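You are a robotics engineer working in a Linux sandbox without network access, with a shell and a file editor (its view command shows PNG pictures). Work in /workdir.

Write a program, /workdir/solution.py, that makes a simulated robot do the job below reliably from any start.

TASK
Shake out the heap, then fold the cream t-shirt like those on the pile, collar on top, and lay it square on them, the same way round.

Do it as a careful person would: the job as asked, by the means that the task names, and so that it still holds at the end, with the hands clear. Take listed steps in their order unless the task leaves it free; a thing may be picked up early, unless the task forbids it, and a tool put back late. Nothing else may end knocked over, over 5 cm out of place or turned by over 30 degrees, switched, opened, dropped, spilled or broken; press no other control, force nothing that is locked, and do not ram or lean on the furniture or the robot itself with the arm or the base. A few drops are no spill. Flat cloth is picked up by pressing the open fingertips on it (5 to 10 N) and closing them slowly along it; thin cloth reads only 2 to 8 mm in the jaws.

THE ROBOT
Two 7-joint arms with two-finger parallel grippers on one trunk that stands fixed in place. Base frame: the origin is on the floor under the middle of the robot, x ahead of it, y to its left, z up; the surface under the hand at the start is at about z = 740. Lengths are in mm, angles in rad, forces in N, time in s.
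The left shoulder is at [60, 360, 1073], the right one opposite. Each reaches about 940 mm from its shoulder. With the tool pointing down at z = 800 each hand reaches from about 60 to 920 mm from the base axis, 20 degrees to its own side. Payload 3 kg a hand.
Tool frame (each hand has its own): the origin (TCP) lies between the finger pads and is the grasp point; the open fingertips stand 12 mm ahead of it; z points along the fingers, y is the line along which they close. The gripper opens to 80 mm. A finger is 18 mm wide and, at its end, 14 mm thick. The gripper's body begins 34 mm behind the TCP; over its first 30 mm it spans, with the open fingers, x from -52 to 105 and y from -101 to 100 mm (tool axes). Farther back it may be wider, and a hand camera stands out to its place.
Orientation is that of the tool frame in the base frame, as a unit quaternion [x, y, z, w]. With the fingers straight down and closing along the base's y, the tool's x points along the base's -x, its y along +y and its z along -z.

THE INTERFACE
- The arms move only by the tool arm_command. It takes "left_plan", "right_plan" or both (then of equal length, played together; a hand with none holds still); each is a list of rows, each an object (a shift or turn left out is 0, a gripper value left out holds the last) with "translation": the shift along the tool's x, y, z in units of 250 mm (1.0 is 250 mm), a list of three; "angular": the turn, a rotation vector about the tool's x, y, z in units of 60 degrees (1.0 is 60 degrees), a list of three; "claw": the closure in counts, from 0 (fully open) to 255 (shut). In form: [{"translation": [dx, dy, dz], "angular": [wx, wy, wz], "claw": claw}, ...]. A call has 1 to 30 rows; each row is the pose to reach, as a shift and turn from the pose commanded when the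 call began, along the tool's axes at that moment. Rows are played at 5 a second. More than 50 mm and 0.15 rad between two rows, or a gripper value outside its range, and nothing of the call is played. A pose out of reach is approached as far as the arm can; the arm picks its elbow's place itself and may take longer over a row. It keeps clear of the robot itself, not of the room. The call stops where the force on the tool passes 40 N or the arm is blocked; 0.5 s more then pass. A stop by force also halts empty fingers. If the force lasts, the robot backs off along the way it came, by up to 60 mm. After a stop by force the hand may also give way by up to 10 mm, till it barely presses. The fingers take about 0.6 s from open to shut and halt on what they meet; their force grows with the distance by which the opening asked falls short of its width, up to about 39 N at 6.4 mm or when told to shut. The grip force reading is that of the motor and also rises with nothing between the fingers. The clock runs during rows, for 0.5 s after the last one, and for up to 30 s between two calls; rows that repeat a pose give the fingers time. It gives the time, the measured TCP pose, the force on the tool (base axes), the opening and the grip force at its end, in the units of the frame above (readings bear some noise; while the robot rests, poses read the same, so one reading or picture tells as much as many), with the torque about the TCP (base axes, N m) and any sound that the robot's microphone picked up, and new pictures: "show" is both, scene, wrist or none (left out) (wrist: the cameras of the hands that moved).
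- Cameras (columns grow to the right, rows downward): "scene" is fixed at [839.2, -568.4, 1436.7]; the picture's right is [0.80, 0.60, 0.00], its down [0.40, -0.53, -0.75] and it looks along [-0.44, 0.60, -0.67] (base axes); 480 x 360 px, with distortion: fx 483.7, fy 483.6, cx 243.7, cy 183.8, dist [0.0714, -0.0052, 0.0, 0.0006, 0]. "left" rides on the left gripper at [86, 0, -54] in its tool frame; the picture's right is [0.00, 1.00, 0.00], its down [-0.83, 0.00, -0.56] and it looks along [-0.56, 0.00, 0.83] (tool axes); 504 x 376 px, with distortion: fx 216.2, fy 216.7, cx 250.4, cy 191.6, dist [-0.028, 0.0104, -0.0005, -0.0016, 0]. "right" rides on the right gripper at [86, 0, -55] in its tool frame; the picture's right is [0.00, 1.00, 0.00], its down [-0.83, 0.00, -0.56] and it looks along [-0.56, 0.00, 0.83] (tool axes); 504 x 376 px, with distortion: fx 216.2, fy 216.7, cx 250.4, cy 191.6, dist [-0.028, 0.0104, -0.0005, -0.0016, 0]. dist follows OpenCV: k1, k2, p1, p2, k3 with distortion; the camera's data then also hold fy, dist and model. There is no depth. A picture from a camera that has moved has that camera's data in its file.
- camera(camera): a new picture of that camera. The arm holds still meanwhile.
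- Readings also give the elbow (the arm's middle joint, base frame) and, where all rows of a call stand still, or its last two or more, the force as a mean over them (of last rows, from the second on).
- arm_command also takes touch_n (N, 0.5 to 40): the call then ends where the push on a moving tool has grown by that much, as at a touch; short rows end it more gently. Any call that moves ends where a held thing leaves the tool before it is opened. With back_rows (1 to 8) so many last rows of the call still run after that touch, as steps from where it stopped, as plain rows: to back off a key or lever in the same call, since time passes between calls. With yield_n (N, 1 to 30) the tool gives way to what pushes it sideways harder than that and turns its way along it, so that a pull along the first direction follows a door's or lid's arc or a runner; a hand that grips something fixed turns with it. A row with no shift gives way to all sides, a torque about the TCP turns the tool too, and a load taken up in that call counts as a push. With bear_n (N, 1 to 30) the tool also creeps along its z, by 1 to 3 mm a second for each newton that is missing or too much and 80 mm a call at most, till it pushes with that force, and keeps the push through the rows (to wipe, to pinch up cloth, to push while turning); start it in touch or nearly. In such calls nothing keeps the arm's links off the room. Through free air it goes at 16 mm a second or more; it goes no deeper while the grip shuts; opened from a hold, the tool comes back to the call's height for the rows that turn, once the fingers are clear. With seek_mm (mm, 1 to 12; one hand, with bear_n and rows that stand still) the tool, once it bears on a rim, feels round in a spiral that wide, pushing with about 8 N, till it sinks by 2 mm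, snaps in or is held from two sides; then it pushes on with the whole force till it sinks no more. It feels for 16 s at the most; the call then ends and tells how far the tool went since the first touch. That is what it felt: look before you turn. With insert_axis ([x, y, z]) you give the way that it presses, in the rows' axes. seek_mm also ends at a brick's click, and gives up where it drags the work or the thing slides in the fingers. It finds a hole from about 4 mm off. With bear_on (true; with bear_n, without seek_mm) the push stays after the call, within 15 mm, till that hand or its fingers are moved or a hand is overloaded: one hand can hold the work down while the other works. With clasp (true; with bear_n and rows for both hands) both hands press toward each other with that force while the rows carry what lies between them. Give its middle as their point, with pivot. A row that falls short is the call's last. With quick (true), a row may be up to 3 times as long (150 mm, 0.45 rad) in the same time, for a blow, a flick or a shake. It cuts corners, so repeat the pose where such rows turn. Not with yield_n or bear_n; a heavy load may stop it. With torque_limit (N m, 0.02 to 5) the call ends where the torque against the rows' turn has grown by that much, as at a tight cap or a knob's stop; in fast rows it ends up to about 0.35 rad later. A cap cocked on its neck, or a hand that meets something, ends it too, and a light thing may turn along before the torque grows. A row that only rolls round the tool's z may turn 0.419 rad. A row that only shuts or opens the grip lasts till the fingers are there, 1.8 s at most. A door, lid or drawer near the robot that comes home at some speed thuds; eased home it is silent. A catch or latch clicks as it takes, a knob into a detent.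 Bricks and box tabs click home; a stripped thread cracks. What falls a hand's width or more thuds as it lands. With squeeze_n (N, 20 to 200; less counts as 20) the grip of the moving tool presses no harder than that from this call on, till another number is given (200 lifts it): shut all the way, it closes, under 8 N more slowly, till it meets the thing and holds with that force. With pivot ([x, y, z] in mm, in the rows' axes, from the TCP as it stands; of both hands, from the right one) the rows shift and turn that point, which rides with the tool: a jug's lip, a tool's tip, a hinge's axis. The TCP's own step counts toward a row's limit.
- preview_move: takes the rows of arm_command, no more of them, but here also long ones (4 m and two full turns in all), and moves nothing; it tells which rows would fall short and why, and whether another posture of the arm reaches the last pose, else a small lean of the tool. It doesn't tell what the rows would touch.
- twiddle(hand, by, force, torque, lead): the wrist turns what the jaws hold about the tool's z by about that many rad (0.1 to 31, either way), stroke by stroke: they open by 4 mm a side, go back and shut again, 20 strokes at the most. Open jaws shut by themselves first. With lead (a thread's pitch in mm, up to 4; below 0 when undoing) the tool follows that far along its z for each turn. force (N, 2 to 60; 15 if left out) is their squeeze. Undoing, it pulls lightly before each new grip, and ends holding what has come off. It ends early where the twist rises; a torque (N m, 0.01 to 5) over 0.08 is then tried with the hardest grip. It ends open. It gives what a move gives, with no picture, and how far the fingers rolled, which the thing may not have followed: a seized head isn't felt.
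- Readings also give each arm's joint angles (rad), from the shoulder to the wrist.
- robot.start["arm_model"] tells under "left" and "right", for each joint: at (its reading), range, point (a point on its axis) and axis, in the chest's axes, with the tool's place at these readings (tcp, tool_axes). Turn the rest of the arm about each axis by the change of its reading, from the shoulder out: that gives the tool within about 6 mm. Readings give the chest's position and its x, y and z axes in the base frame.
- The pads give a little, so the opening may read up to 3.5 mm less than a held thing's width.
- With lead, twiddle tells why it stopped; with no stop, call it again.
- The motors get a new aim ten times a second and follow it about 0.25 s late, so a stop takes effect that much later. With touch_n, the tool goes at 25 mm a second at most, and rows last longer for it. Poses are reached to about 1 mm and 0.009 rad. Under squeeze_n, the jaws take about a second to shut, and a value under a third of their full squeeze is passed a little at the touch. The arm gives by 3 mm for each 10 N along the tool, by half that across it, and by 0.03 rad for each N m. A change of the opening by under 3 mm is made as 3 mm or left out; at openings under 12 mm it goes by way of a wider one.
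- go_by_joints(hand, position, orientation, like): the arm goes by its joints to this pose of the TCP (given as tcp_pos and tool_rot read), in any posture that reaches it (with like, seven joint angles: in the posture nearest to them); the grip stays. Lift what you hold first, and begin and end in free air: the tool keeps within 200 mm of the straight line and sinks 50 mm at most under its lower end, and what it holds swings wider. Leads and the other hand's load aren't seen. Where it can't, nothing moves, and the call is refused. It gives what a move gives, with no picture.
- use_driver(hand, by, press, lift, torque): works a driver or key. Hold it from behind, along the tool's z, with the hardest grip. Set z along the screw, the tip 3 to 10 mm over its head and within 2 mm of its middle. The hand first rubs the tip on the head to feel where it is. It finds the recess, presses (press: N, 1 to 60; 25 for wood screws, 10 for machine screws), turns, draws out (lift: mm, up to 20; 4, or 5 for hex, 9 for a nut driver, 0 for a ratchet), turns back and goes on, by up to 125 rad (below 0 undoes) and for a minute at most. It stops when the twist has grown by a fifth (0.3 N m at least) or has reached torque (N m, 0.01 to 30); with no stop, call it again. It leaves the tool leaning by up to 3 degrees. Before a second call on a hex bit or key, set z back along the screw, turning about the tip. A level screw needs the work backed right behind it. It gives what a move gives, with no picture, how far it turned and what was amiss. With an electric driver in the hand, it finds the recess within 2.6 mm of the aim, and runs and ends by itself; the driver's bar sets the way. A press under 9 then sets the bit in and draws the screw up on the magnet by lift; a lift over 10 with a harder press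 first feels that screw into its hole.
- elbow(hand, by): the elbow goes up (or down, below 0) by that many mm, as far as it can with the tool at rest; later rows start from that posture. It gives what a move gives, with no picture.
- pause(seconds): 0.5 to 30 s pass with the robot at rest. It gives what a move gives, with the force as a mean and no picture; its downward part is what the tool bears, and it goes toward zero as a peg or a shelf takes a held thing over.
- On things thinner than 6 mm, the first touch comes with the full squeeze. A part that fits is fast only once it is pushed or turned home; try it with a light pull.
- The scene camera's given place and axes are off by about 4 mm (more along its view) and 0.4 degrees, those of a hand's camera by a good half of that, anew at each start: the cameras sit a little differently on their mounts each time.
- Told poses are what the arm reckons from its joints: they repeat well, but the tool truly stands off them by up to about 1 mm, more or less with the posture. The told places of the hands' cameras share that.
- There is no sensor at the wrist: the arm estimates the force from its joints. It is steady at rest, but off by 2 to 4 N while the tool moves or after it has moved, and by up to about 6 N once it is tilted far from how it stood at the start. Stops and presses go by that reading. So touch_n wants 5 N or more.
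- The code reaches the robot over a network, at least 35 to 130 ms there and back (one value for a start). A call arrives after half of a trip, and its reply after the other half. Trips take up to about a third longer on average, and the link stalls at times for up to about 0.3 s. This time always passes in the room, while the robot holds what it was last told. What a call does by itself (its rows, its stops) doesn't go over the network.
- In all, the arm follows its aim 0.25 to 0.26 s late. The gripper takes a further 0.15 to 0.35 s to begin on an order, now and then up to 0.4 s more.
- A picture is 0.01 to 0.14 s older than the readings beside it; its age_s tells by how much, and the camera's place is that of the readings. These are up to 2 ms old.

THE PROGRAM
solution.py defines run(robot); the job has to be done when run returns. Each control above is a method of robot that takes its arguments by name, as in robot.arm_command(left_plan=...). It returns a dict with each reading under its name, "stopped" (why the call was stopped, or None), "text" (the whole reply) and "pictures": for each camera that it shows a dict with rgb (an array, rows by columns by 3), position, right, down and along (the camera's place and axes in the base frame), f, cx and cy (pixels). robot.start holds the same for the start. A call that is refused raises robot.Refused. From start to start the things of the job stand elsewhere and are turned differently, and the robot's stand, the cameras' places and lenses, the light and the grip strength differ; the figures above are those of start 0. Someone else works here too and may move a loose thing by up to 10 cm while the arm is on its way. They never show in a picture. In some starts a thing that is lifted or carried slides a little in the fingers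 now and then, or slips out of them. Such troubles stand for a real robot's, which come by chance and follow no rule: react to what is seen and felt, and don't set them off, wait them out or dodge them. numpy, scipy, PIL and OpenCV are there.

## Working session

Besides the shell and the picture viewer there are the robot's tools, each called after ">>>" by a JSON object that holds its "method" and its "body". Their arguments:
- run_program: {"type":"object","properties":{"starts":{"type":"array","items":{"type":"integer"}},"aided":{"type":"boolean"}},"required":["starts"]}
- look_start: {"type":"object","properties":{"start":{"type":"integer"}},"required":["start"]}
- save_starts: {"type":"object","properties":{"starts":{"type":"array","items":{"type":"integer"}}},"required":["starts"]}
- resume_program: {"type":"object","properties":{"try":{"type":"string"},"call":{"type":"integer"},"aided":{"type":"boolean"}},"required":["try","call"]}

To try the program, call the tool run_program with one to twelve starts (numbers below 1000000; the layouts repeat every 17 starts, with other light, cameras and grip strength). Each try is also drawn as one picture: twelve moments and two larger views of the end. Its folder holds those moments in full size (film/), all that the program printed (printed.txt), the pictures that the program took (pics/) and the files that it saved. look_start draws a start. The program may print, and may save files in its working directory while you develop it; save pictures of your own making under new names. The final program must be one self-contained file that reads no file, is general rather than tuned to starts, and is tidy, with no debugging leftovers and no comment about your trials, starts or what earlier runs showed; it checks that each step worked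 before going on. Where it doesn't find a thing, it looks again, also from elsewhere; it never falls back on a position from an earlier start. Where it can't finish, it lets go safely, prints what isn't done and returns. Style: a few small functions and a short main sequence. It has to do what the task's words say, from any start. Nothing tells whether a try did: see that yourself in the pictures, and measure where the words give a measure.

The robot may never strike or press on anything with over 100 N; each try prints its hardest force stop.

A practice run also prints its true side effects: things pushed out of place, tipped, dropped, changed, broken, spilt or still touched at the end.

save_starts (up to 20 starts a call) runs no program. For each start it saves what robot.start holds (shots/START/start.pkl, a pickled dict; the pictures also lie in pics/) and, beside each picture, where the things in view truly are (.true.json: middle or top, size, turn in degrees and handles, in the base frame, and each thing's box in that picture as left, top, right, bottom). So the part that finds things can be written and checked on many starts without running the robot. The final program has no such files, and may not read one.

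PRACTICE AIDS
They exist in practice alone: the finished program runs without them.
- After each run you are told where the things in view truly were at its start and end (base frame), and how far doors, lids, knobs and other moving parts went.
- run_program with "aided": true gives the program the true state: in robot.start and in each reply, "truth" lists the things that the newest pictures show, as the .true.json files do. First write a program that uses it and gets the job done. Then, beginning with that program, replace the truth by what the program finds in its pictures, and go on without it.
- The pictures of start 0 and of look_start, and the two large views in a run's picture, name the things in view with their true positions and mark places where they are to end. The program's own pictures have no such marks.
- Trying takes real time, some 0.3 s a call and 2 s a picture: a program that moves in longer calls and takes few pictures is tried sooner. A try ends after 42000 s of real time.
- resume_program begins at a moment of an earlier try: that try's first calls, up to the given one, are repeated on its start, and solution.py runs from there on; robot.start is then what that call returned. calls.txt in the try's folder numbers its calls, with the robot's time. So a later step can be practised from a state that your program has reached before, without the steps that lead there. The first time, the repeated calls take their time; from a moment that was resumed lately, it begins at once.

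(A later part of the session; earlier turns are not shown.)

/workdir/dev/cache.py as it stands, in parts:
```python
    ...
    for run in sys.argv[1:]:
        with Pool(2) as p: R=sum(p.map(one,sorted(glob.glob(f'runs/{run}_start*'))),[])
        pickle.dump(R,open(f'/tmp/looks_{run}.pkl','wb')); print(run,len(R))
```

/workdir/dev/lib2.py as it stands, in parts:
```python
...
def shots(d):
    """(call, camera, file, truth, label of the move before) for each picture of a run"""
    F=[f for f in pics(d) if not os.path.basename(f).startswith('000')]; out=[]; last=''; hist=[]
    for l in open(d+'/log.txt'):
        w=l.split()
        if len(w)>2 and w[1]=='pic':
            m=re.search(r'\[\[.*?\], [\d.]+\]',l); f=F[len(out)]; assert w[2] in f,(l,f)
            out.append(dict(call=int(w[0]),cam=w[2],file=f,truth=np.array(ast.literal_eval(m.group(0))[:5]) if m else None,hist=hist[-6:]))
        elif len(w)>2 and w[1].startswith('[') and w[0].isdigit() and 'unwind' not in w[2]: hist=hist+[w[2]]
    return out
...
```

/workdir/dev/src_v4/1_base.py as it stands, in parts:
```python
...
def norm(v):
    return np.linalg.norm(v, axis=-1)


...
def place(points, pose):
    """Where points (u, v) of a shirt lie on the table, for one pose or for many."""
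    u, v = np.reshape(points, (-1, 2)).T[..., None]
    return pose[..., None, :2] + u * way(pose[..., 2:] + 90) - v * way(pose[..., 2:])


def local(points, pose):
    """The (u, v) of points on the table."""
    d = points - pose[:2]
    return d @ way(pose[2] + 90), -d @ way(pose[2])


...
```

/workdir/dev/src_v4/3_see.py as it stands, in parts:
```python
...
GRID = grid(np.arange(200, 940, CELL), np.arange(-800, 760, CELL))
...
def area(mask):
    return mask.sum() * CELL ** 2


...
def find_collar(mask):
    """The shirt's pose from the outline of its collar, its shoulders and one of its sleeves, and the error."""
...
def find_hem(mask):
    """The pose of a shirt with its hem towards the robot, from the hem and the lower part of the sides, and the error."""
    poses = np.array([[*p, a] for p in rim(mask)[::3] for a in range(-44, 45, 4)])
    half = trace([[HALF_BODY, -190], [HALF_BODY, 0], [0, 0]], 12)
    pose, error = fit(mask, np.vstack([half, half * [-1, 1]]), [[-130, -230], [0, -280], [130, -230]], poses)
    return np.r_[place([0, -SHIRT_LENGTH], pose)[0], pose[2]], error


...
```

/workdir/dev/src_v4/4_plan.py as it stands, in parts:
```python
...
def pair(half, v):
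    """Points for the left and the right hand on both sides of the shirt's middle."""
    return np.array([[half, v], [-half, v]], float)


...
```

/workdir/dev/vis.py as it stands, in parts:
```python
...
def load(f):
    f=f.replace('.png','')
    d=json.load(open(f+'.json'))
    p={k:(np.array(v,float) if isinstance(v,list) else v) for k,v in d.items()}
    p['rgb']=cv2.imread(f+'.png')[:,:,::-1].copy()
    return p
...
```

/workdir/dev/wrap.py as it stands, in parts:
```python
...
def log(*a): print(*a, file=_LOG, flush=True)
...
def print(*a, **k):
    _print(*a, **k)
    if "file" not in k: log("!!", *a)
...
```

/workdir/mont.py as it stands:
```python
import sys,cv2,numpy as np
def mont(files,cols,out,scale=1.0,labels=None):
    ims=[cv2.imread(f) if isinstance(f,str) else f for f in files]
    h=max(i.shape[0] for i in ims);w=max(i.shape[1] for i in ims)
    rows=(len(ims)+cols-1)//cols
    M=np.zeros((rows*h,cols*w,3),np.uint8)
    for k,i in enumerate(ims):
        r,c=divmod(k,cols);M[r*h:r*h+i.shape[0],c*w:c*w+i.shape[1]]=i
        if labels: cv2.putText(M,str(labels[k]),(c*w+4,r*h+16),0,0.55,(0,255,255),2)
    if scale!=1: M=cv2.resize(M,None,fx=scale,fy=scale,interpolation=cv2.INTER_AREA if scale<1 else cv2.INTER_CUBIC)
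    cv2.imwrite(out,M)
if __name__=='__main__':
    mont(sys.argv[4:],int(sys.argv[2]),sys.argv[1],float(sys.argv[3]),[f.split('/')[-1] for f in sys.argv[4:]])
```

```bash
cd /workdir; sed -n '104,200p' runs/027_start243/log.txt | cut -c1-240 | grep -v "pic left" | head -70
```

```text
77 [195] lay_on_pile l [541, -270, 840] w5.2 g3 f2 r [616, -406, 837] w7.8 g7 f1 
!! Setback: a move ended early: out of reach
78 [197] let_go/release l [541, -270, 841] w32.2 g0 f4 r [616, -406, 839] w31.7 g0 f2 
79 [199] let_go/release l [541, -270, 912] w32.2 g0 f3 r [615, -406, 908] w31.7 g0 f4 
80 [202] take_off l [449, 300, 1120] w32.2 g0 f2 
81 [205] take_off/pinch r [544, -288, 838] w60.6 g0 f1 
82 [207] take_off/pinch r [544, -289, 811] w59.8 g0 f2 
83 [211] take_off/pinch r [545, -288, 803] w15.1 g0 f3 stopped in row 6 (right hand): the held thing left the tool; the commanded pose is now the measured one
!! Setback: a move ended early: stopped in row 6 (right hand): the held thing left the tool; the commanded pose is now the measured one
84 [212] let_go/release l [449, 300, 1122] w32.2 g0 f3 r [544, -288, 804] w32.0 g0 f2 
85 [214] let_go/release l [449, 300, 1192] w32.2 g0 f2 r [545, -288, 873] w32.0 g0 f1 
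86 [215] take_off l [451, 300, 1119] w32.2 g0 f2 
87 [217] take_off/pinch r [544, -288, 839] w60.1 g0 f2 
88 [218] take_off/pinch r [545, -288, 811] w60.1 g0 f1 
89 [222] take_off/pinch r [545, -288, 803] w8.1 g24 f8 
90 [226] take_off/put_down l [450, 376, 1120] w32.2 g0 f2 r [559, 46, 775] w7.5 g24 f3 
91 [227] put_down/release r [559, 46, 775] w31.7 g0 f3 
92 [228] put_down/release r [560, 45, 846] w31.7 g0 f2 
93 [231] return_pile/slide_pile l [450, 300, 1120] w32.2 g0 f1 r [568, -168, 799] w79.6 g0 f2 
94 [233] return_pile/slide_pile r [569, -168, 759] w79.3 g0 f9 
95 [238] return_pile/slide_pile r [701, -448, 759] w79.3 g0 f7 
96 [240] return_pile/slide_pile r [731, -399, 926] w79.6 g0 f2 
97 [243] slide_pile/look_at_pile r [664, -552, 1080] w79.6 g0 f1 
98 pic right [[799, -427, 744], [753, -473, 747], [765, -422, 760], [743, -426, 765], [808, -462, 742], 793.0] ([642.0, -544.0, 771.0], -35.0) ([646.0, -546.0, 750.0], -36.0)
   * find_box ([706.0, -455.4, 53.6], 229.5, 428.7)
99 [245] slide_pile/look_at_pile r [725, -455, 1080] w79.6 g0 f3 
100 pic right [[799, -427, 744], [753, -473, 747], [765, -422, 760], [743, -426, 765], [808, -462, 742], 793.0] ([642.0, -544.0, 771.0], -35.0) ([646.0, -546.0, 750.0], -36.0)
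   * find_box ([714.9, -441.7, 53.9], 230.3, 458.2)
101 [251] return_pile/slide_pile l [450, 300, 1120] w32.2 g0 f2 r [593, -352, 800] w79.6 g0 f2 
102 [252] return_pile/slide_pile r [592, -353, 756] w79.6 g0 f2 
103 [259] return_pile/slide_pile r [796, -438, 757] w79.6 g0 f2 
104 [265] return_pile/slide_pile r [746, -609, 757] w79.6 g0 f2 
105 [267] return_pile/slide_pile r [798, -639, 930] w79.6 g0 f2 
106 [269] slide_pile/look_at_pile r [664, -552, 1081] w79.6 g0 f2 
107 pic right [[966, -481, 744], [956, -549, 746], [939, -498, 761], [923, -511, 765], [991, -504, 738], 790.0] ([617.0, -565.0, 771.0], -54.0) ([619.0, -566.0, 750.0], -53.0)
   * find_box ([616.0, -564.3, -55.3], 208.1, 228.3)
108 [272] return_pile/slide_pile l [450, 300, 1120] w32.2 g0 f2 r [490, -650, 799] w79.6 g0 f3 
109 [274] return_pile/slide_pile r [491, -651, 757] w79.6 g0 f1 
110 [277] return_pile/slide_pile r [531, -581, 756] w79.6 g0 f2 
111 [279] return_pile/slide_pile r [472, -595, 930] w79.6 g0 f1 
112 [282] slide_pile/look_at_pile r [663, -552, 1082] w79.6 g0 f2 
113 pic right [[966, -481, 744], [956, -549, 746], [939, -498, 761], [923, -511, 765], [991, -504, 738], 790.0] ([643.0, -550.0, 771.0], -69.0) ([643.0, -554.0, 750.0], -67.0)
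   * find_box ([641.3, -549.4, -69.4], 206.9, 227.8)
114 [286] look_at_shirt l [540, 86, 1080] w80.1 g0 f1 r [541, -294, 1080] w79.6 g0 f1 
116 pic right [[966, -481, 744], [956, -549, 746], [939, -498, 761], [923, -511, 765], [991, -504, 738], 790.0]
117 [290] look_at_shirt l [560, -200, 1162] w80.1 g0 f3 r [561, -580, 1160] w79.6 g0 f1 
119 pic right [[966, -481, 744], [956, -549, 746], [939, -498, 761], [923, -511, 765], [991, -504, 738], 790.0]
   * look_at_shirt (, <area 23796>)
   * find_hem ([1294.0, -284.5, 34.3], 9.5)
   * find_flat ([1283.5, -290.1, 34.4], 10.4)
   * find_collar ([901.3, -528.1, 243.6], 6.6)
   * find_tip ([897.6, -322.2], -78.4)
120 [294] open_up l [449, 299, 1115] w80.1 g0 f2 
121 [299] take_tips/pinch r [897, -322, 768] w52.5 g0 f4 
122 [301] take_tips/pinch r [899, -322, 763] w52.5 g0 f13 
123 [308] take_tips/pinch r [896, -325, 763] w8.6 g9 f16 
124 [314] open_up/put_down l [451, 330, 1121] w80.1 g0 f3 r [556, 2, 772] w6.5 g4 f4 
125 [315] put_down/release r [556, 2, 772] w31.5 g0 f1 
126 [316] put_down/release r [556, 1, 842] w31.7 g0 f1 
127 [319] look_at_shirt l [540, 40, 1080] w80.1 g0 f1 r [541, -340, 1080] w78.8 g0 f2 
129 pic right [[654, -173, 765], [606, -215, 747], [612, -166, 758], [558, -149, 767], [593, -188, 781], 811.0]
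   * look_at_shirt (, <area 32244>)
   * find_hem ([964.3, 56.8, 13.9], 20.1)
   * find_flat ([924.3, 16.8, 10.2], 24.0)
   * find_collar ([525.4, -233.9, 208.7], 11.5)
   * find_tip ([548.1, 1.3], -57.3)
130 [322] open_up r [450, -328, 1121] w78.8 g0 f2 
131 [325] take_tips/pinch l [548, 1, 769] w51.2 g0 f2 
132 [326] take_tips/pinch l [549, 0, 761] w51.2 g1 f16 
133 [329] take_tips/pinch l [551, -4, 761] w13.0 g16 f27 
```

View /workdir/runs/027_start243/film.png

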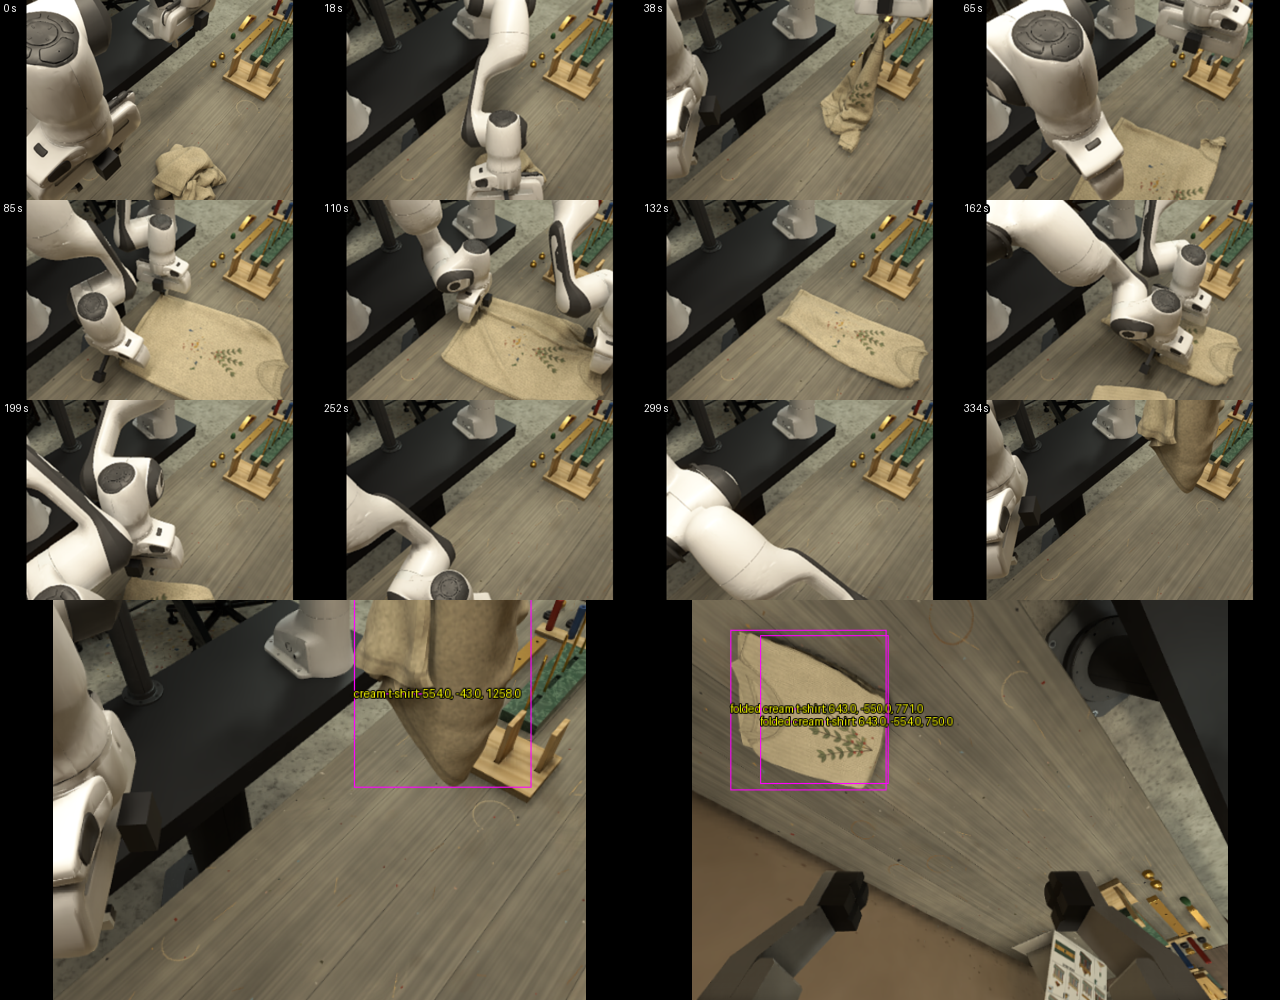

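```bash
cd /workdir; cat dev/junk.py; python3 dev/junk.py | head -50
```

```text
import pickle,sys
exec(open('/workdir/dev/lib2.py').read())
R=sum((pickle.load(open(f'/tmp/looks_{r}.pkl','rb')) for r in ('025','026','027')),[])
J=[]
for r in R:
    if not any(h.startswith('lay_stretched') for h in r['hist'][-3:]): continue
    he=find_hem(r['mask'])[1]
    if he<6.4: continue
    J.append(r)
pickle.dump(J,open('/tmp/junk.pkl','wb'))
ims=[];labs=[]
for i,r in enumerate(J):
    im=r['im'].copy(); mark(im,r['truth']); c=GRID[r['mask']].mean(0); y0=max(c[1]-330,-798); ims.append(cv2.resize(crop(im,320,920,y0,y0+660),(275,250))); labs.append(f"{i}: {r['n']} c{r['call']} {find_collar(r['mask'])[1]:.1f}")
mont(ims,8,'/tmp/a.png',1,labs); print(len(J))
34
```

View /tmp/a.png

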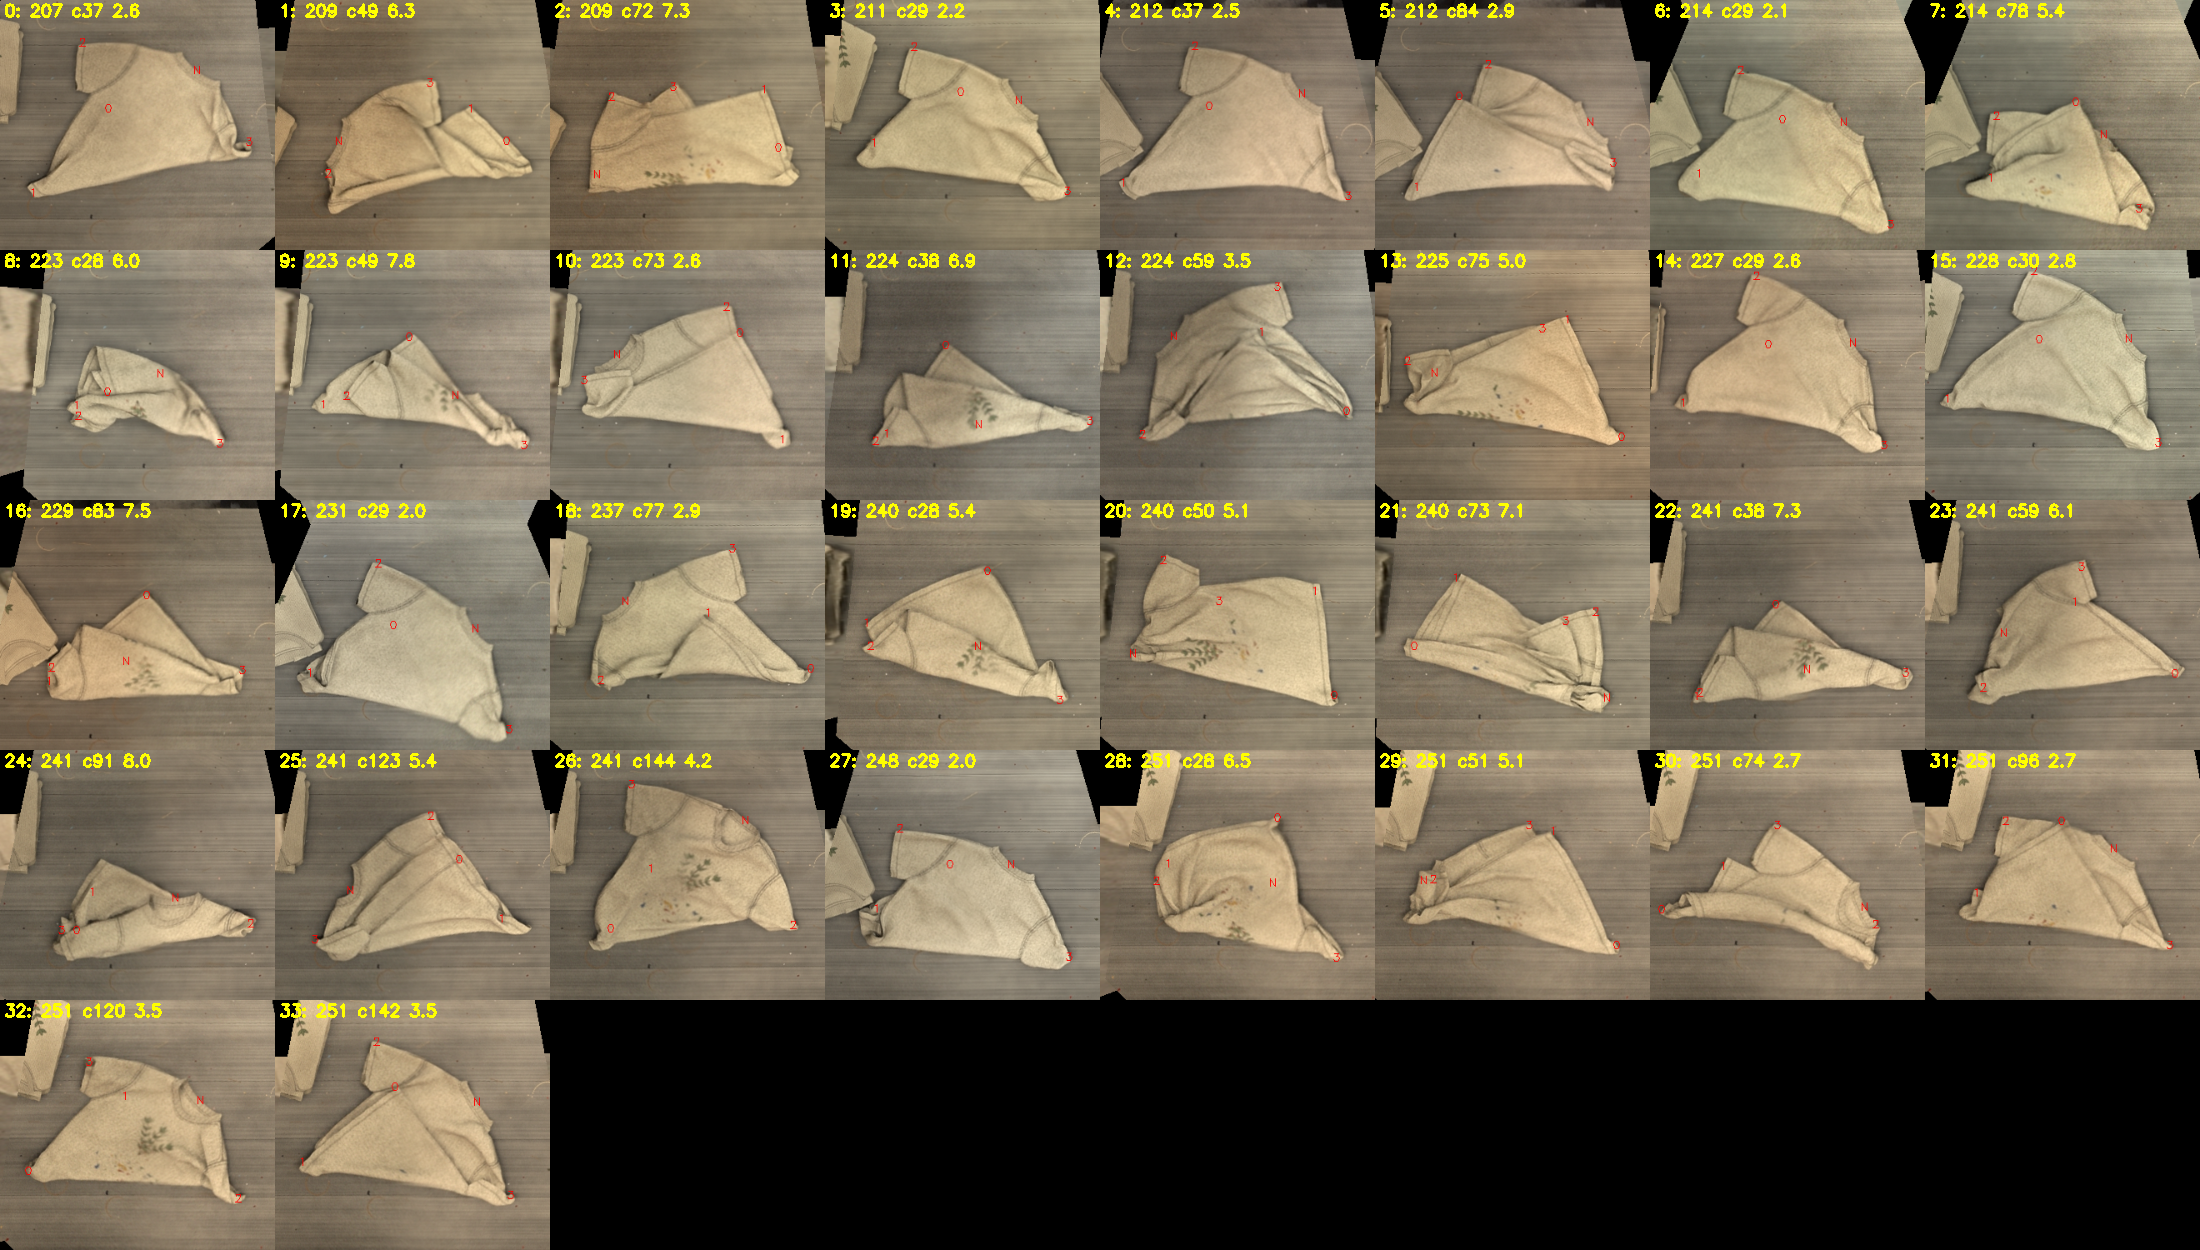

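```bash
cd /workdir; cat > /tmp/f.py <<'EOF'
import pickle
exec(open('/workdir/dev/lib2.py').read())
J=pickle.load(open('/tmp/junk.pkl','rb'))
for i,r in enumerate(J):
    pose,err=find_collar(r['mask'])
    if err>6.4: continue
    L=GRID[r['leaves']&r['mask']]
    c=place(pair(255,105),pose); T=r['truth'][:,:2]
    d=[norm(c[0]-T[3])+norm(c[1]-T[2]),norm(c[0]-T[2])+norm(c[1]-T[3])]
    print(i,r['n'],r['call'],'err %.1f'%err,'area',int(area(r['mask'])/1000),'true face',1 if d[0]<d[1] else -1,int(min(d)),'leaves',len(L),'chest',int((norm(L-place([0,165],pose))<70).sum()) if len(L) else 0)
R=sum((pickle.load(open(f'/tmp/looks_{r}.pkl','rb')) for r in ('025','026','027')),[])
print('hem states')
o=[]
for r in R:
    pose,he=find_hem(r['mask'])
    if he<6.4:
        L=GRID[r['leaves']&r['mask']]; T=r['truth'][:,:2]
        o.append((r['n'],r['call'],1 if T[0][1]>T[1][1] else -1,len(L),int((norm(L-place([0,165],pose))<70).sum()) if len(L) else 0))
print(o)
EOF
python3 /tmp/f.py
```

```text
0 207 37 err 2.6 area 114 true face -1 80 leaves 0 chest 0
1 209 49 err 6.3 area 85 true face -1 454 leaves 0 chest 0
3 211 29 err 2.2 area 99 true face -1 62 leaves 0 chest 0
4 212 37 err 2.5 area 116 true face -1 22 leaves 0 chest 0
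5 212 84 err 2.9 area 98 true face -1 193 leaves 23 chest 0
6 214 29 err 2.1 area 109 true face -1 31 leaves 0 chest 0
7 214 78 err 5.4 area 82 true face -1 152 leaves 24 chest 24
8 223 28 err 6.0 area 48 true face -1 231 leaves 18 chest 18
10 223 73 err 2.6 area 95 true face 1 198 leaves 0 chest 0
12 224 59 err 3.5 area 107 true face -1 57 leaves 1 chest 0
13 225 75 err 5.0 area 92 true face -1 290 leaves 31 chest 31
14 227 29 err 2.6 area 112 true face -1 45 leaves 0 chest 0
15 228 30 err 2.8 area 116 true face -1 42 leaves 0 chest 0
17 231 29 err 2.0 area 112 true face -1 47 leaves 0 chest 0
18 237 77 err 2.9 area 98 true face -1 106 leaves 0 chest 0
19 240 28 err 5.4 area 86 true face -1 278 leaves 39 chest 36
20 240 50 err 5.1 area 112 true face -1 534 leaves 184 chest 42
23 241 59 err 6.1 area 91 true face -1 153 leaves 0 chest 0
25 241 123 err 5.4 area 93 true face 1 212 leaves 0 chest 0
26 241 144 err 4.2 area 123 true face 1 41 leaves 212 chest 149
27 248 29 err 2.0 area 105 true face -1 31 leaves 0 chest 0
29 251 51 err 5.1 area 87 true face -1 483 leaves 0 chest 0
30 251 74 err 2.7 area 76 true face 1 241 leaves 10 chest 2
31 251 96 err 2.7 area 92 true face -1 43 leaves 19 chest 19
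32 251 120 err 3.5 area 101 true face 1 64 leaves 131 chest 104
33 251 142 err 3.5 area 105 true face -1 65 leaves 2 chest 0
hem states
[(204, 28, 1, 108, 53), (204, 40, 1, 187, 121), (205, 28, 1, 211, 123), (205, 40, 1, 300, 217), (206, 28, 1, 134, 60), (206, 41, 1, 176, 135), (206, 48, 1, 166, 124), (206, 59, 1, 161, 127), (206, 66, 1, 161, 129), (206, 79, 1, 186, 146), (206, 86, 1, 153, 118), (207, 48, 1, 221, 132), (207, 60, 1, 241, 164), (207, 67, 1, 220, 148), (207, 89, 1, 48, 5), (209, 28, 1, 172, 100), (211, 40, 1, 178, 88), (211, 52, 1, 192, 122), (212, 48, 1, 179, 115), (212, 55, 1, 197, 129), (212, 62, 1, 202, 138), (214, 40, 1, 302, 149), (216, 28, 1, 89, 47), (216, 35, 1, 97, 54), (216, 47, 1, 142, 81), (216, 58, 1, 153, 95), (217, 28, 1, 295, 188), (217, 39, 1, 424, 322), (217, 51, 1, 442, 342), (218, 28, 1, 188, 114), (218, 39, 1, 321, 247), (220, 28, 1, 146, 84), (220, 40, 1, 237, 191), (221, 28, 1, 214, 124), (221, 40, 1, 334, 240), (222, 28, 1, 208, 122), (222, 40, 1, 293, 208), (224, 71, 1, 55, 0), (224, 84, 1, 261, 186), (225, 28, 1, 143, 89), (225, 40, 1, 161, 72), (225, 53, 1, 171, 85), (226, 28, 1, 114, 56), (226, 40, 1, 168, 109), (227, 41, 1, 63, 0), (227, 54, 1, 190, 126), (228, 43, 1, 83, 0), (228, 54, 1, 349, 258), (231, 64, -1, 0, 0), (231, 76, -1, 0, 0), (233, 28, 1, 220, 137), (233, 39, 1, 331, 242), (237, 89, 1, 58, 0), (237, 101, 1, 329, 64), (238, 28, 1, 108, 44), (238, 40, 1, 239, 172), (240, 95, -1, 0, 0), (240, 117, 1, 62, 0), (240, 128, 1, 223, 152), (243, 28, 1, 112, 31), (243, 40, 1, 258, 176), (245, 29, 1, 78, 0), (245, 41, 1, 228, 153), (246, 38, 1, 84, 58), (246, 49, 1, 96, 60), (246, 60, 1, 64, 31), (247, 28, 1, 85, 43), (247, 40, 1, 224, 157), (248, 41, 1, 48, 0), (248, 52, 1, 283, 224), (250, 28, 1, 153, 80), (250, 40, 1, 245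, 180), (252, 28, 1, 116, 47), (252, 40, 1, 239, 164), (253, 29, 1, 76, 0), (253, 40, 1, 240, 163)]
```

```bash
cd /workdir; for s in 238 245 246 248 250 253; do echo == $s; grep "outline\|fill\|CHECK" runs/027_start$s/log.txt | cut -c1-420; done; cat dev/packets.py; python3 dev/packets.py 027 238 245 246 248 250 253
```

```text
== 238
   fill 0.92 box 188 493 widths at 0,-190,-100,100,220 [184. 174. 182. 178. 173.]
   fill 0.92 box 188 493 widths at 0,-190,-100,100,220 [185. 176. 185. 177. 173.]
78 pic right [[577, -327, 792], [619, -400, 790], [528, -371, 786], [562, -441, 813], [594, -350, 791], 824.0] ('outline', [[352, -384, 808], [433, -538, 796], [628, -442, 790], [537, -266, 805]]) ([506.0, -403.0, 771.0], 26.0) ([516.0, -402.0, 750.0], 23.0)
80 pic right [[577, -327, 792], [619, -400, 790], [528, -371, 786], [562, -441, 813], [594, -350, 791], 824.0] ('outline', [[352, -384, 808], [433, -538, 796], [628, -442, 790], [537, -266, 805]])
82 pic right [[577, -327, 792], [619, -400, 790], [528, -371, 786], [562, -441, 813], [594, -350, 791], 824.0] ('outline', [[352, -384, 808], [433, -538, 796], [628, -442, 790], [537, -266, 805]])
== 245
   fill 0.91 box 184 505 widths at 0,-190,-100,100,220 [170. 170. 166. 176. 184.]
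68 pic right [[583, -138, 800], [550, -193, 791], [537, -89, 809], [500, -174, 796], [588, -162, 798], 837.0] ('outline', [[333, -159, 795], [529, -256, 800], [602, -93, 823], [405, 0, 799]]) ([482.0, -125.0, 771.0], -21.0) ([492.0, -123.0, 750.0], -24.0)
71 pic right [[583, -138, 800], [550, -193, 791], [537, -89, 809], [500, -174, 796], [588, -162, 798], 837.0] ('outline', [[333, -159, 795], [529, -256, 800], [602, -93, 823], [405, 0, 799]])
== 246
   fill 0.93 box 180 492 widths at 0,-190,-100,100,220 [175. 174. 176. 173. 168.]
   fill 0.93 box 181 491 widths at 0,-190,-100,100,220 [176. 173. 180. 175. 167.]
93 pic right [[624, -355, 788], [691, -461, 778], [627, -419, 801], [606, -477, 795], [644, -398, 790], 818.0] ('outline', [[403, -428, 797], [488, -576, 798], [695, -470, 779], [587, -309, 788]]) ([538.0, -446.0, 771.0], 27.0) ([549.0, -445.0, 750.0], 25.0)
   CHECK FAILED the shirt does not lie square on the pile
95 pic right [[624, -355, 788], [691, -461, 778], [627, -419, 801], [606, -477, 795], [644, -398, 790], 818.0] ('outline', [[403, -428, 797], [488, -576, 798], [695, -470, 779], [587, -309, 788]])
97 pic right [[624, -355, 788], [691, -461, 778], [627, -419, 801], [606, -477, 795], [644, -398, 790], 818.0] ('outline', [[403, -428, 797], [488, -576, 798], [695, -470, 779], [587, -309, 788]])
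== 248
   fill 0.94 box 189 486 widths at 0,-190,-100,100,220 [185. 189. 186. 183. 179.]
75 pic right [[691, 20, 794], [720, -75, 792], [635, 2, 805], [665, -63, 797], [703, -22, 794], 825.0] ('outline', [[460, -16, 800], [534, -185, 794], [731, -112, 816], [642, 81, 782]]) ([598.0, -57.0, 771.0], 21.0) ([606.0, -46.0, 750.0], 19.0)
77 pic right [[691, 20, 794], [720, -75, 792], [635, 2, 805], [665, -63, 797], [703, -22, 794], 825.0] ('outline', [[460, -16, 800], [534, -185, 794], [731, -112, 816], [642, 81, 782]])
80 pic right [[691, 20, 794], [720, -75, 792], [635, 2, 805], [665, -63, 797], [703, -22, 794], 825.0] ('outline', [[460, -16, 800], [534, -185, 794], [731, -112, 816], [642, 81, 782]])
== 250
   fill 0.92 box 197 493 widths at 0,-190,-100,100,220 [194. 186. 195. 186. 182.]
   fill 0.92 box 197 493 widths at 0,-190,-100,100,220 [193. 186. 195. 187. 183.]
72 pic right [[584, -334, 792], [627, -417, 785], [555, -372, 793], [562, -400, 811], [616, -357, 782], 825.0] ('outline', [[373, -333, 808], [429, -521, 808], [628, -474, 799], [578, -266, 791]]) ([503.0, -395.0, 771.0], 17.0) ([513.0, -390.0, 750.0], 14.0)
74 pic right [[584, -334, 792], [627, -417, 785], [555, -372, 793], [562, -400, 811], [616, -357, 782], 825.0] ('outline', [[373, -333, 808], [429, -521, 808], [628, -474, 799], [578, -266, 791]])
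76 pic right [[584, -334, 792], [627, -417, 785], [555, -372, 793], [562, -400, 811], [616, -357, 782], 825.0] ('outline', [[373, -333, 808], [429, -521, 808], [628, -474, 799], [578, -266, 791]])
== 253
   fill 0.9 box 186 504 widths at 0,-190,-100,100,220 [176. 184. 179. 175. 156.]
63 pic right [[659, -160, 793], [635, -221, 791], [614, -125, 810], [603, -225, 797], [665, -194, 782], 818.0] ('outline', [[421, -216, 809], [628, -286, 810], [682, -85, 790], [466, -52, 789]]) ([552.0, -161.0, 771.0], -15.0) ([562.0, -162.0, 750.0], -18.0)
65 pic right [[659, -160, 793], [635, -221, 791], [614, -125, 810], [603, -225, 797], [665, -194, 782], 818.0] ('outline', [[421, -216, 809], [628, -286, 810], [682, -85, 790], [466, -52, 789]])
68 pic right [[659, -160, 793], [635, -221, 791], [614, -125, 810], [603, -225, 797], [665, -194, 782], 818.0] ('outline', [[421, -216, 809], [628, -286, 810], [682, -85, 790], [466, -52, 789]])
import sys
exec(open('/workdir/dev/lib2.py').read())
run=sys.argv[1]; ims=[];labs=[]
for n in sys.argv[2:]:
    d=f'runs/{run}_start{n}'; S=shots(d)
    k=[i for i,s in enumerate(S) if s['hist'] and s['hist'][-1].startswith('check_stack')]
    if not k: continue
    top=S[k[0]]; P=load(top['file']); im=rgbtop(P,795); c=np.array(P['position'][:2])+[70,0]
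    l=[l for l in open(d+'/log.txt') if l.startswith(f"{top['call']} pic")][0]
    o=np.array(ast.literal_eval(re.search(r"'outline', (\[\[.*?\]\])",l).group(1))); m=re.search(r"\(\[([-\d.]+), ([-\d.]+), 7[67]\d.0\], ([-\d.]+)\)",l); pile=np.array(list(map(float,m.groups())))
    c=pile[:2]; x0,y0=c-170; im=crop(im,x0,x0+340,y0,y0+340,2.2)
    f=lambda p:tuple(int(v) for v in ((np.array(p[:2])-[x0,y0])*1.1)[::-1])
    cv2.polylines(im,[np.array([f(p) for p in place(rectangle(215,-122,122),pile)])],True,(0,255,0),1)
    cv2.polylines(im,[np.array([f(p) for p in o])],True,(255,0,0),1)
    for j,p in enumerate(top['truth']): cv2.putText(im,'0123N'[j],f(p),0,0.45,(0,0,255),1)
    row=[im]+[np.clip(cv2.imread(S[i]['file'])[60:310,85:420]*1.3,0,255).astype(np.uint8) for i in k[1:3]]
    for r in row: ims.append(cv2.resize(r,(374,374) if r is im else (374,280))); labs.append(str(n))
ims=[np.vstack([i,np.zeros((374-len(i),374,3),np.uint8)]) for i in ims]
mont(ims,6,'/tmp/a.png',1,labs)
```

View /tmp/a.png

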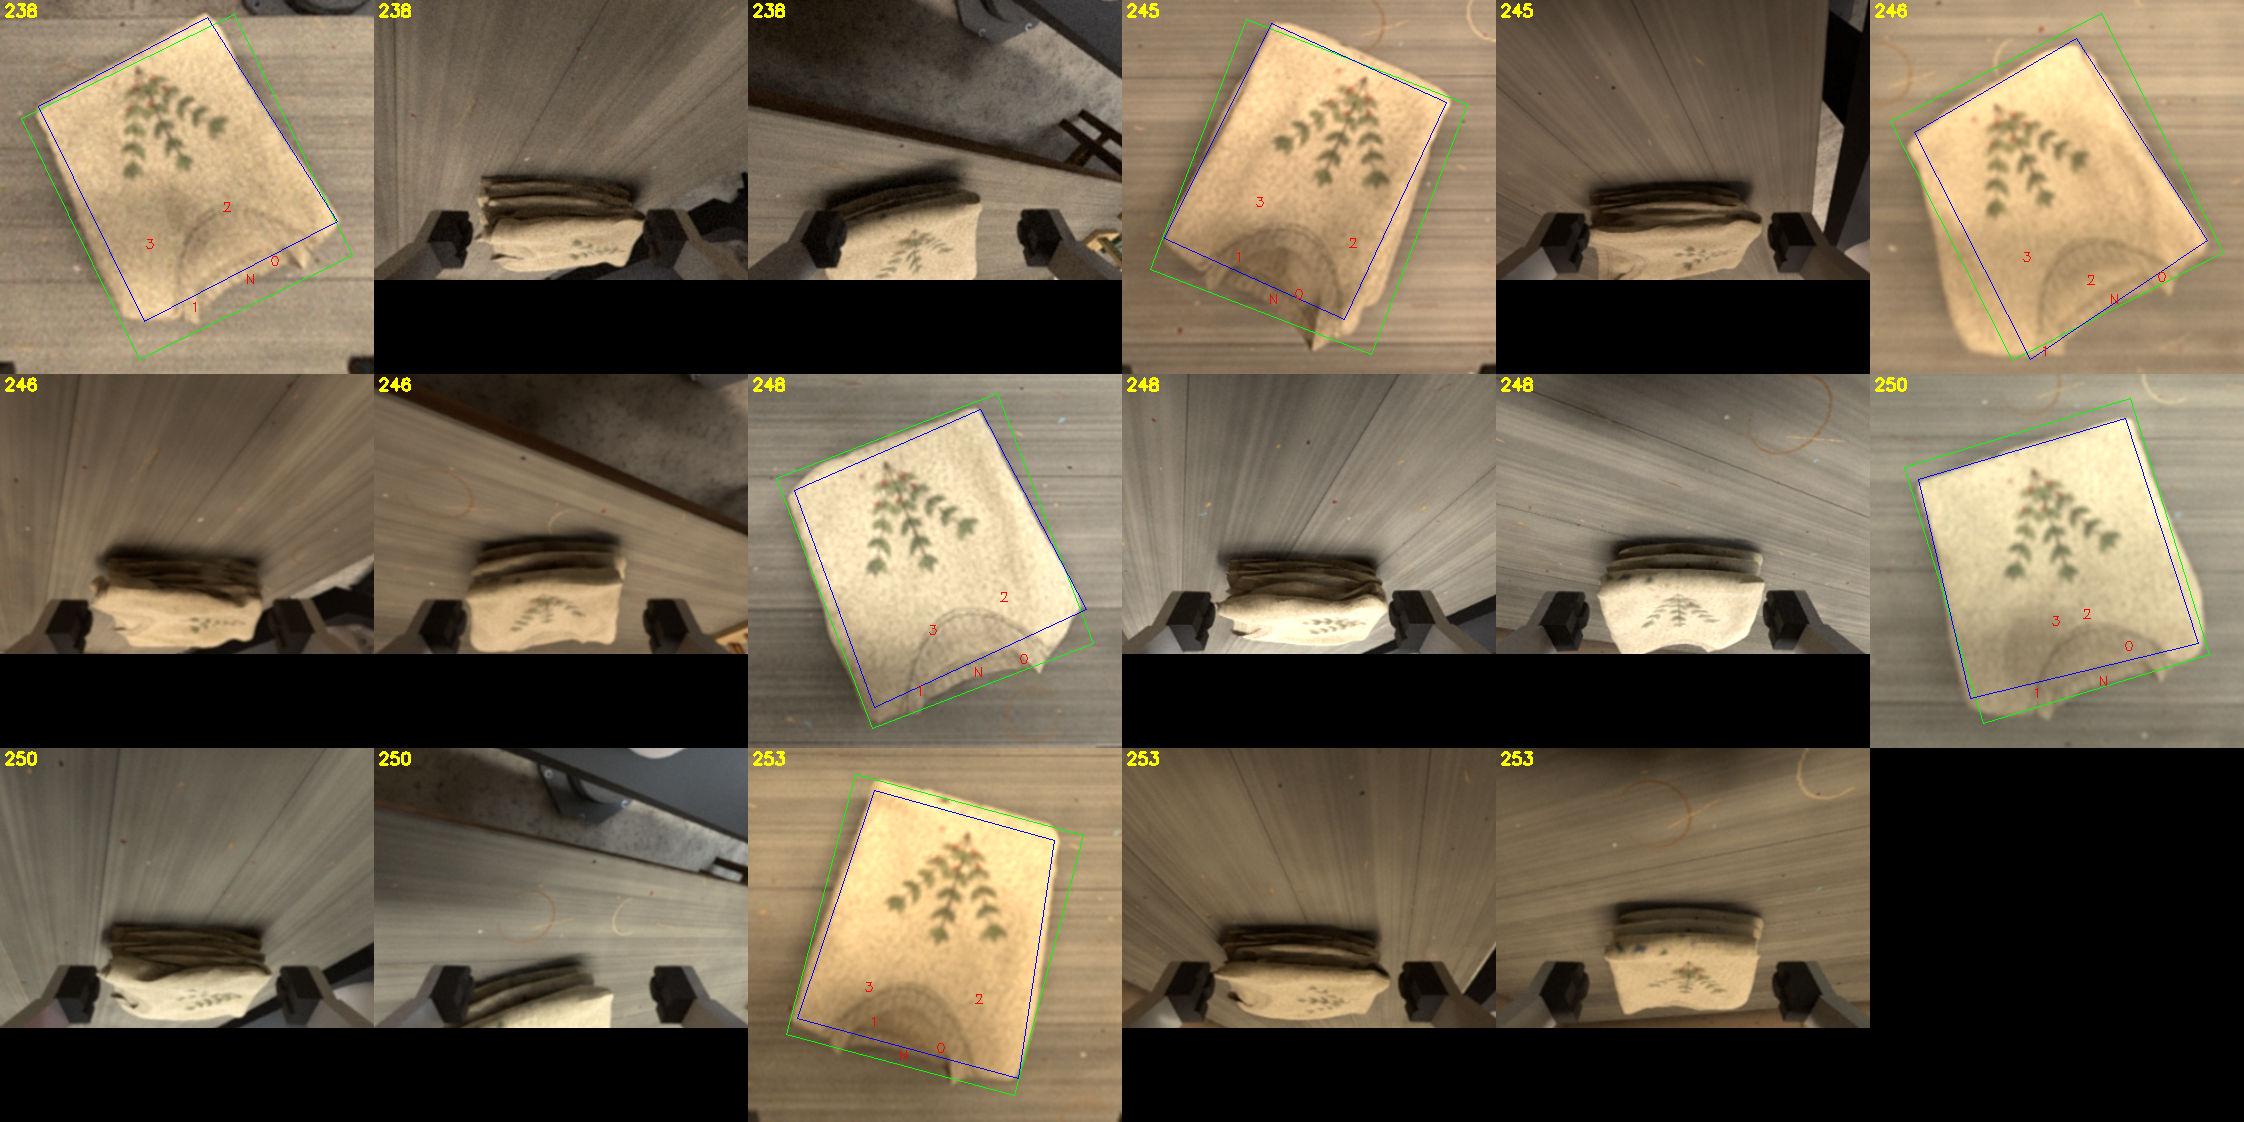

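```bash
cd /workdir; cat > dev/sizes.py <<'EOF'
import sys
exec(open('/workdir/dev/lib2.py').read())
for run in sys.argv[1:]:
  for d in sorted(glob.glob(f'runs/{run}_start*')):
    L=open(d+'/log.txt').read().split('\n'); ls=[l for l in L if "'outline'" in l and '771.0]' in l or "'outline'" in l and '770.0]' in l]
    if not ls: continue
    l=ls[-1]; o=np.array(ast.literal_eval(re.search(r"'outline', (\[\[.*?\]\])",l).group(1))); m=re.search(r"\(\[([-\d.]+), ([-\d.]+), 7[67]\d.0\], ([-\d.]+)\)",l); pile=np.array(list(map(float,m.groups())))
    u,v=local(o[:,:2],pile); k=np.argsort(v); top,bot=k[:2],k[2:]
    N=np.array(ast.literal_eval(re.search(r'\[\[.*?\], [\d.]+\]',l).group(0))[4]); nu,nv=local(N[:2],pile)
    fill=[x for x in L if 'fill' in x][-1:]; box=[x for x in L[L.index(l):] if 'find_box' in x][:1]
    print(d[5:],'collar end',np.sort(u[top]).round().astype(int),int(np.ptp(u[top])),'fold end',np.sort(u[bot]).round().astype(int),int(np.ptp(u[bot])),'v',int(v[top].mean()),int(v[bot].mean()),'neck',int(nu),int(nv),'|',re.sub(r'widths at [-\d,]*','',fill[0][3:]) if fill else '','|',box[0][box[0].index(']')+2:] if box else '')
EOF
python3 dev/sizes.py 022 023 024 025 026 027; python3 - <<'EOF'
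import json
for t in json.load(open('/workdir/shots/0/pics/000_right.true.json'))['things']: print(t)
EOF
```

```text
026_start221 collar end [-119  113] 232 fold end [-98 104] 201 v -85 120 neck -6 -110 | fill 0.93  [208. 200. 205. 201. 193.] |  231.8, 244.8)
026_start222 collar end [-116  124] 239 fold end [-105  106] 210 v -90 120 neck -7 -106 | fill 0.94  [212. 210. 212. 212. 210.] |  247.1, 242.8)
026_start226 collar end [-113  111] 224 fold end [-99 105] 203 v -89 128 neck 19 -104 | fill 0.94  [210. 208. 212. 211. 203.] |  241.6, 249.3)
026_start227 collar end [-123  122] 244 fold end [-106  107] 212 v -89 116 neck 6 -108 | fill 0.94  [212. 209. 213. 210. 206.] |  257.2, 244.1)
026_start228 collar end [-117  111] 227 fold end [-102  101] 202 v -94 122 neck -6 -98 | fill 0.93  [211. 208. 212. 216. 173.] |  255.8, 239.7)
026_start233 collar end [-117  128] 245 fold end [-112   95] 206 v -89 120 neck 3 -112 | fill 0.94  [213. 205. 209. 210. 204.] |  248.9, 246.2)
027_start238 collar end [-89 110] 198 fold end [-89  85] 173 v -90 127 neck 9 -102 | fill 0.92 box 188 493  [185. 176. 185. 177. 173.] |  212.9, 241.5)
027_start245 collar end [-105   73] 178 fold end [-85  89] 174 v -95 121 neck 3 -112 | fill 0.91 box 184 505  [170. 170. 166. 176. 184.] |  200.9, 257.0)
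027_start246 collar end [-93 100] 192 fold end [-93  77] 170 v -117 107 neck -5 -116 | fill 0.93 box 181 491  [176. 173. 180. 175. 167.] |  239.5, 242.1)
027_start248 collar end [-99 113] 212 fold end [-97  88] 184 v -97 109 neck -4 -110 | fill 0.94 box 189 486  [185. 189. 186. 183. 179.] |  226.1, 241.9)
027_start250 collar end [-112  101] 213 fold end [-99  97] 196 v -102 106 neck 3 -119 | fill 0.92 box 197 493  [193. 186. 195. 187. 183.] |  236.2, 238.3)
027_start253 collar end [-101  107] 208 fold end [-87  83] 170 v -105 111 neck -2 -117 | fill 0.9 box 186 504  [176. 184. 179. 175. 156.] |  214.5, 243.6)
{'name': 'cream t-shirt', 'centre': [598.0, -161.0, 773.0], 'corners': [[513.0, -218.0, 776.0], [637.0, -287.0, 752.0], [715.0, -121.0, 742.0], [538.0, -62.0, 749.0]], 'top_z': 831.0, 'own_corners': [[569.0, -204.0, 775.0], [561.0, -180.0, 741.0], [608.0, -122.0, 741.0], [614.0, -280.0, 751.0]], 'lies_open': 0.17, 'neck': [661.0, -173.0, 742.0], 'box': [284, 128, 411, 223]}
{'name': 'small blue lily panel', 'centre': [594.0, 285.0, 800.0], 'size': [54.0, 10.0, 108.0], 'yaw': -90.0, 'tilt': 0, 'foot_top_z': [746.0, 854.0]}
{'name': 'small green olive panel', 'centre': [524.0, 257.0, 800.0], 'size': [54.0, 10.0, 108.0], 'yaw': -90.0, 'tilt': 0, 'foot_top_z': [746.0, 854.0]}
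{'name': 'small red jug panel', 'centre': [664.0, 313.0, 800.0], 'size': [54.0, 10.0, 108.0], 'yaw': -90.0, 'tilt': 0, 'foot_top_z': [746.0, 854.0]}
{'name': 'folded cream t-shirt', 'centre': [543.0, -515.0, 771.0], 'size': [215.0, 244.0, 21.0], 'yaw': -81.0, 'tilt': 0, 'foot_top_z': [761.0, 781.0], 'box': [74, 83, 229, 212]}
{'name': 'folded cream t-shirt', 'centre': [555.0, -504.0, 750.0], 'size': [215.0, 244.0, 21.0], 'yaw': -84.0, 'tilt': 0, 'foot_top_z': [738.0, 762.0], 'box': [195, 86, 232, 201]}
{'name': 'brass finial nut', 'centre': [434.0, 260.0, 754.0], 'size': [26.0, 26.0, 28.0], 'yaw': 90.0, 'tilt': 0, 'foot_top_z': [740.0, 768.0]}
{'name': 'brass finial nut', 'centre': [434.0, 325.0, 754.0], 'size': [26.0, 26.0, 28.0], 'yaw': 90.0, 'tilt': 0, 'foot_top_z': [740.0, 768.0]}
```

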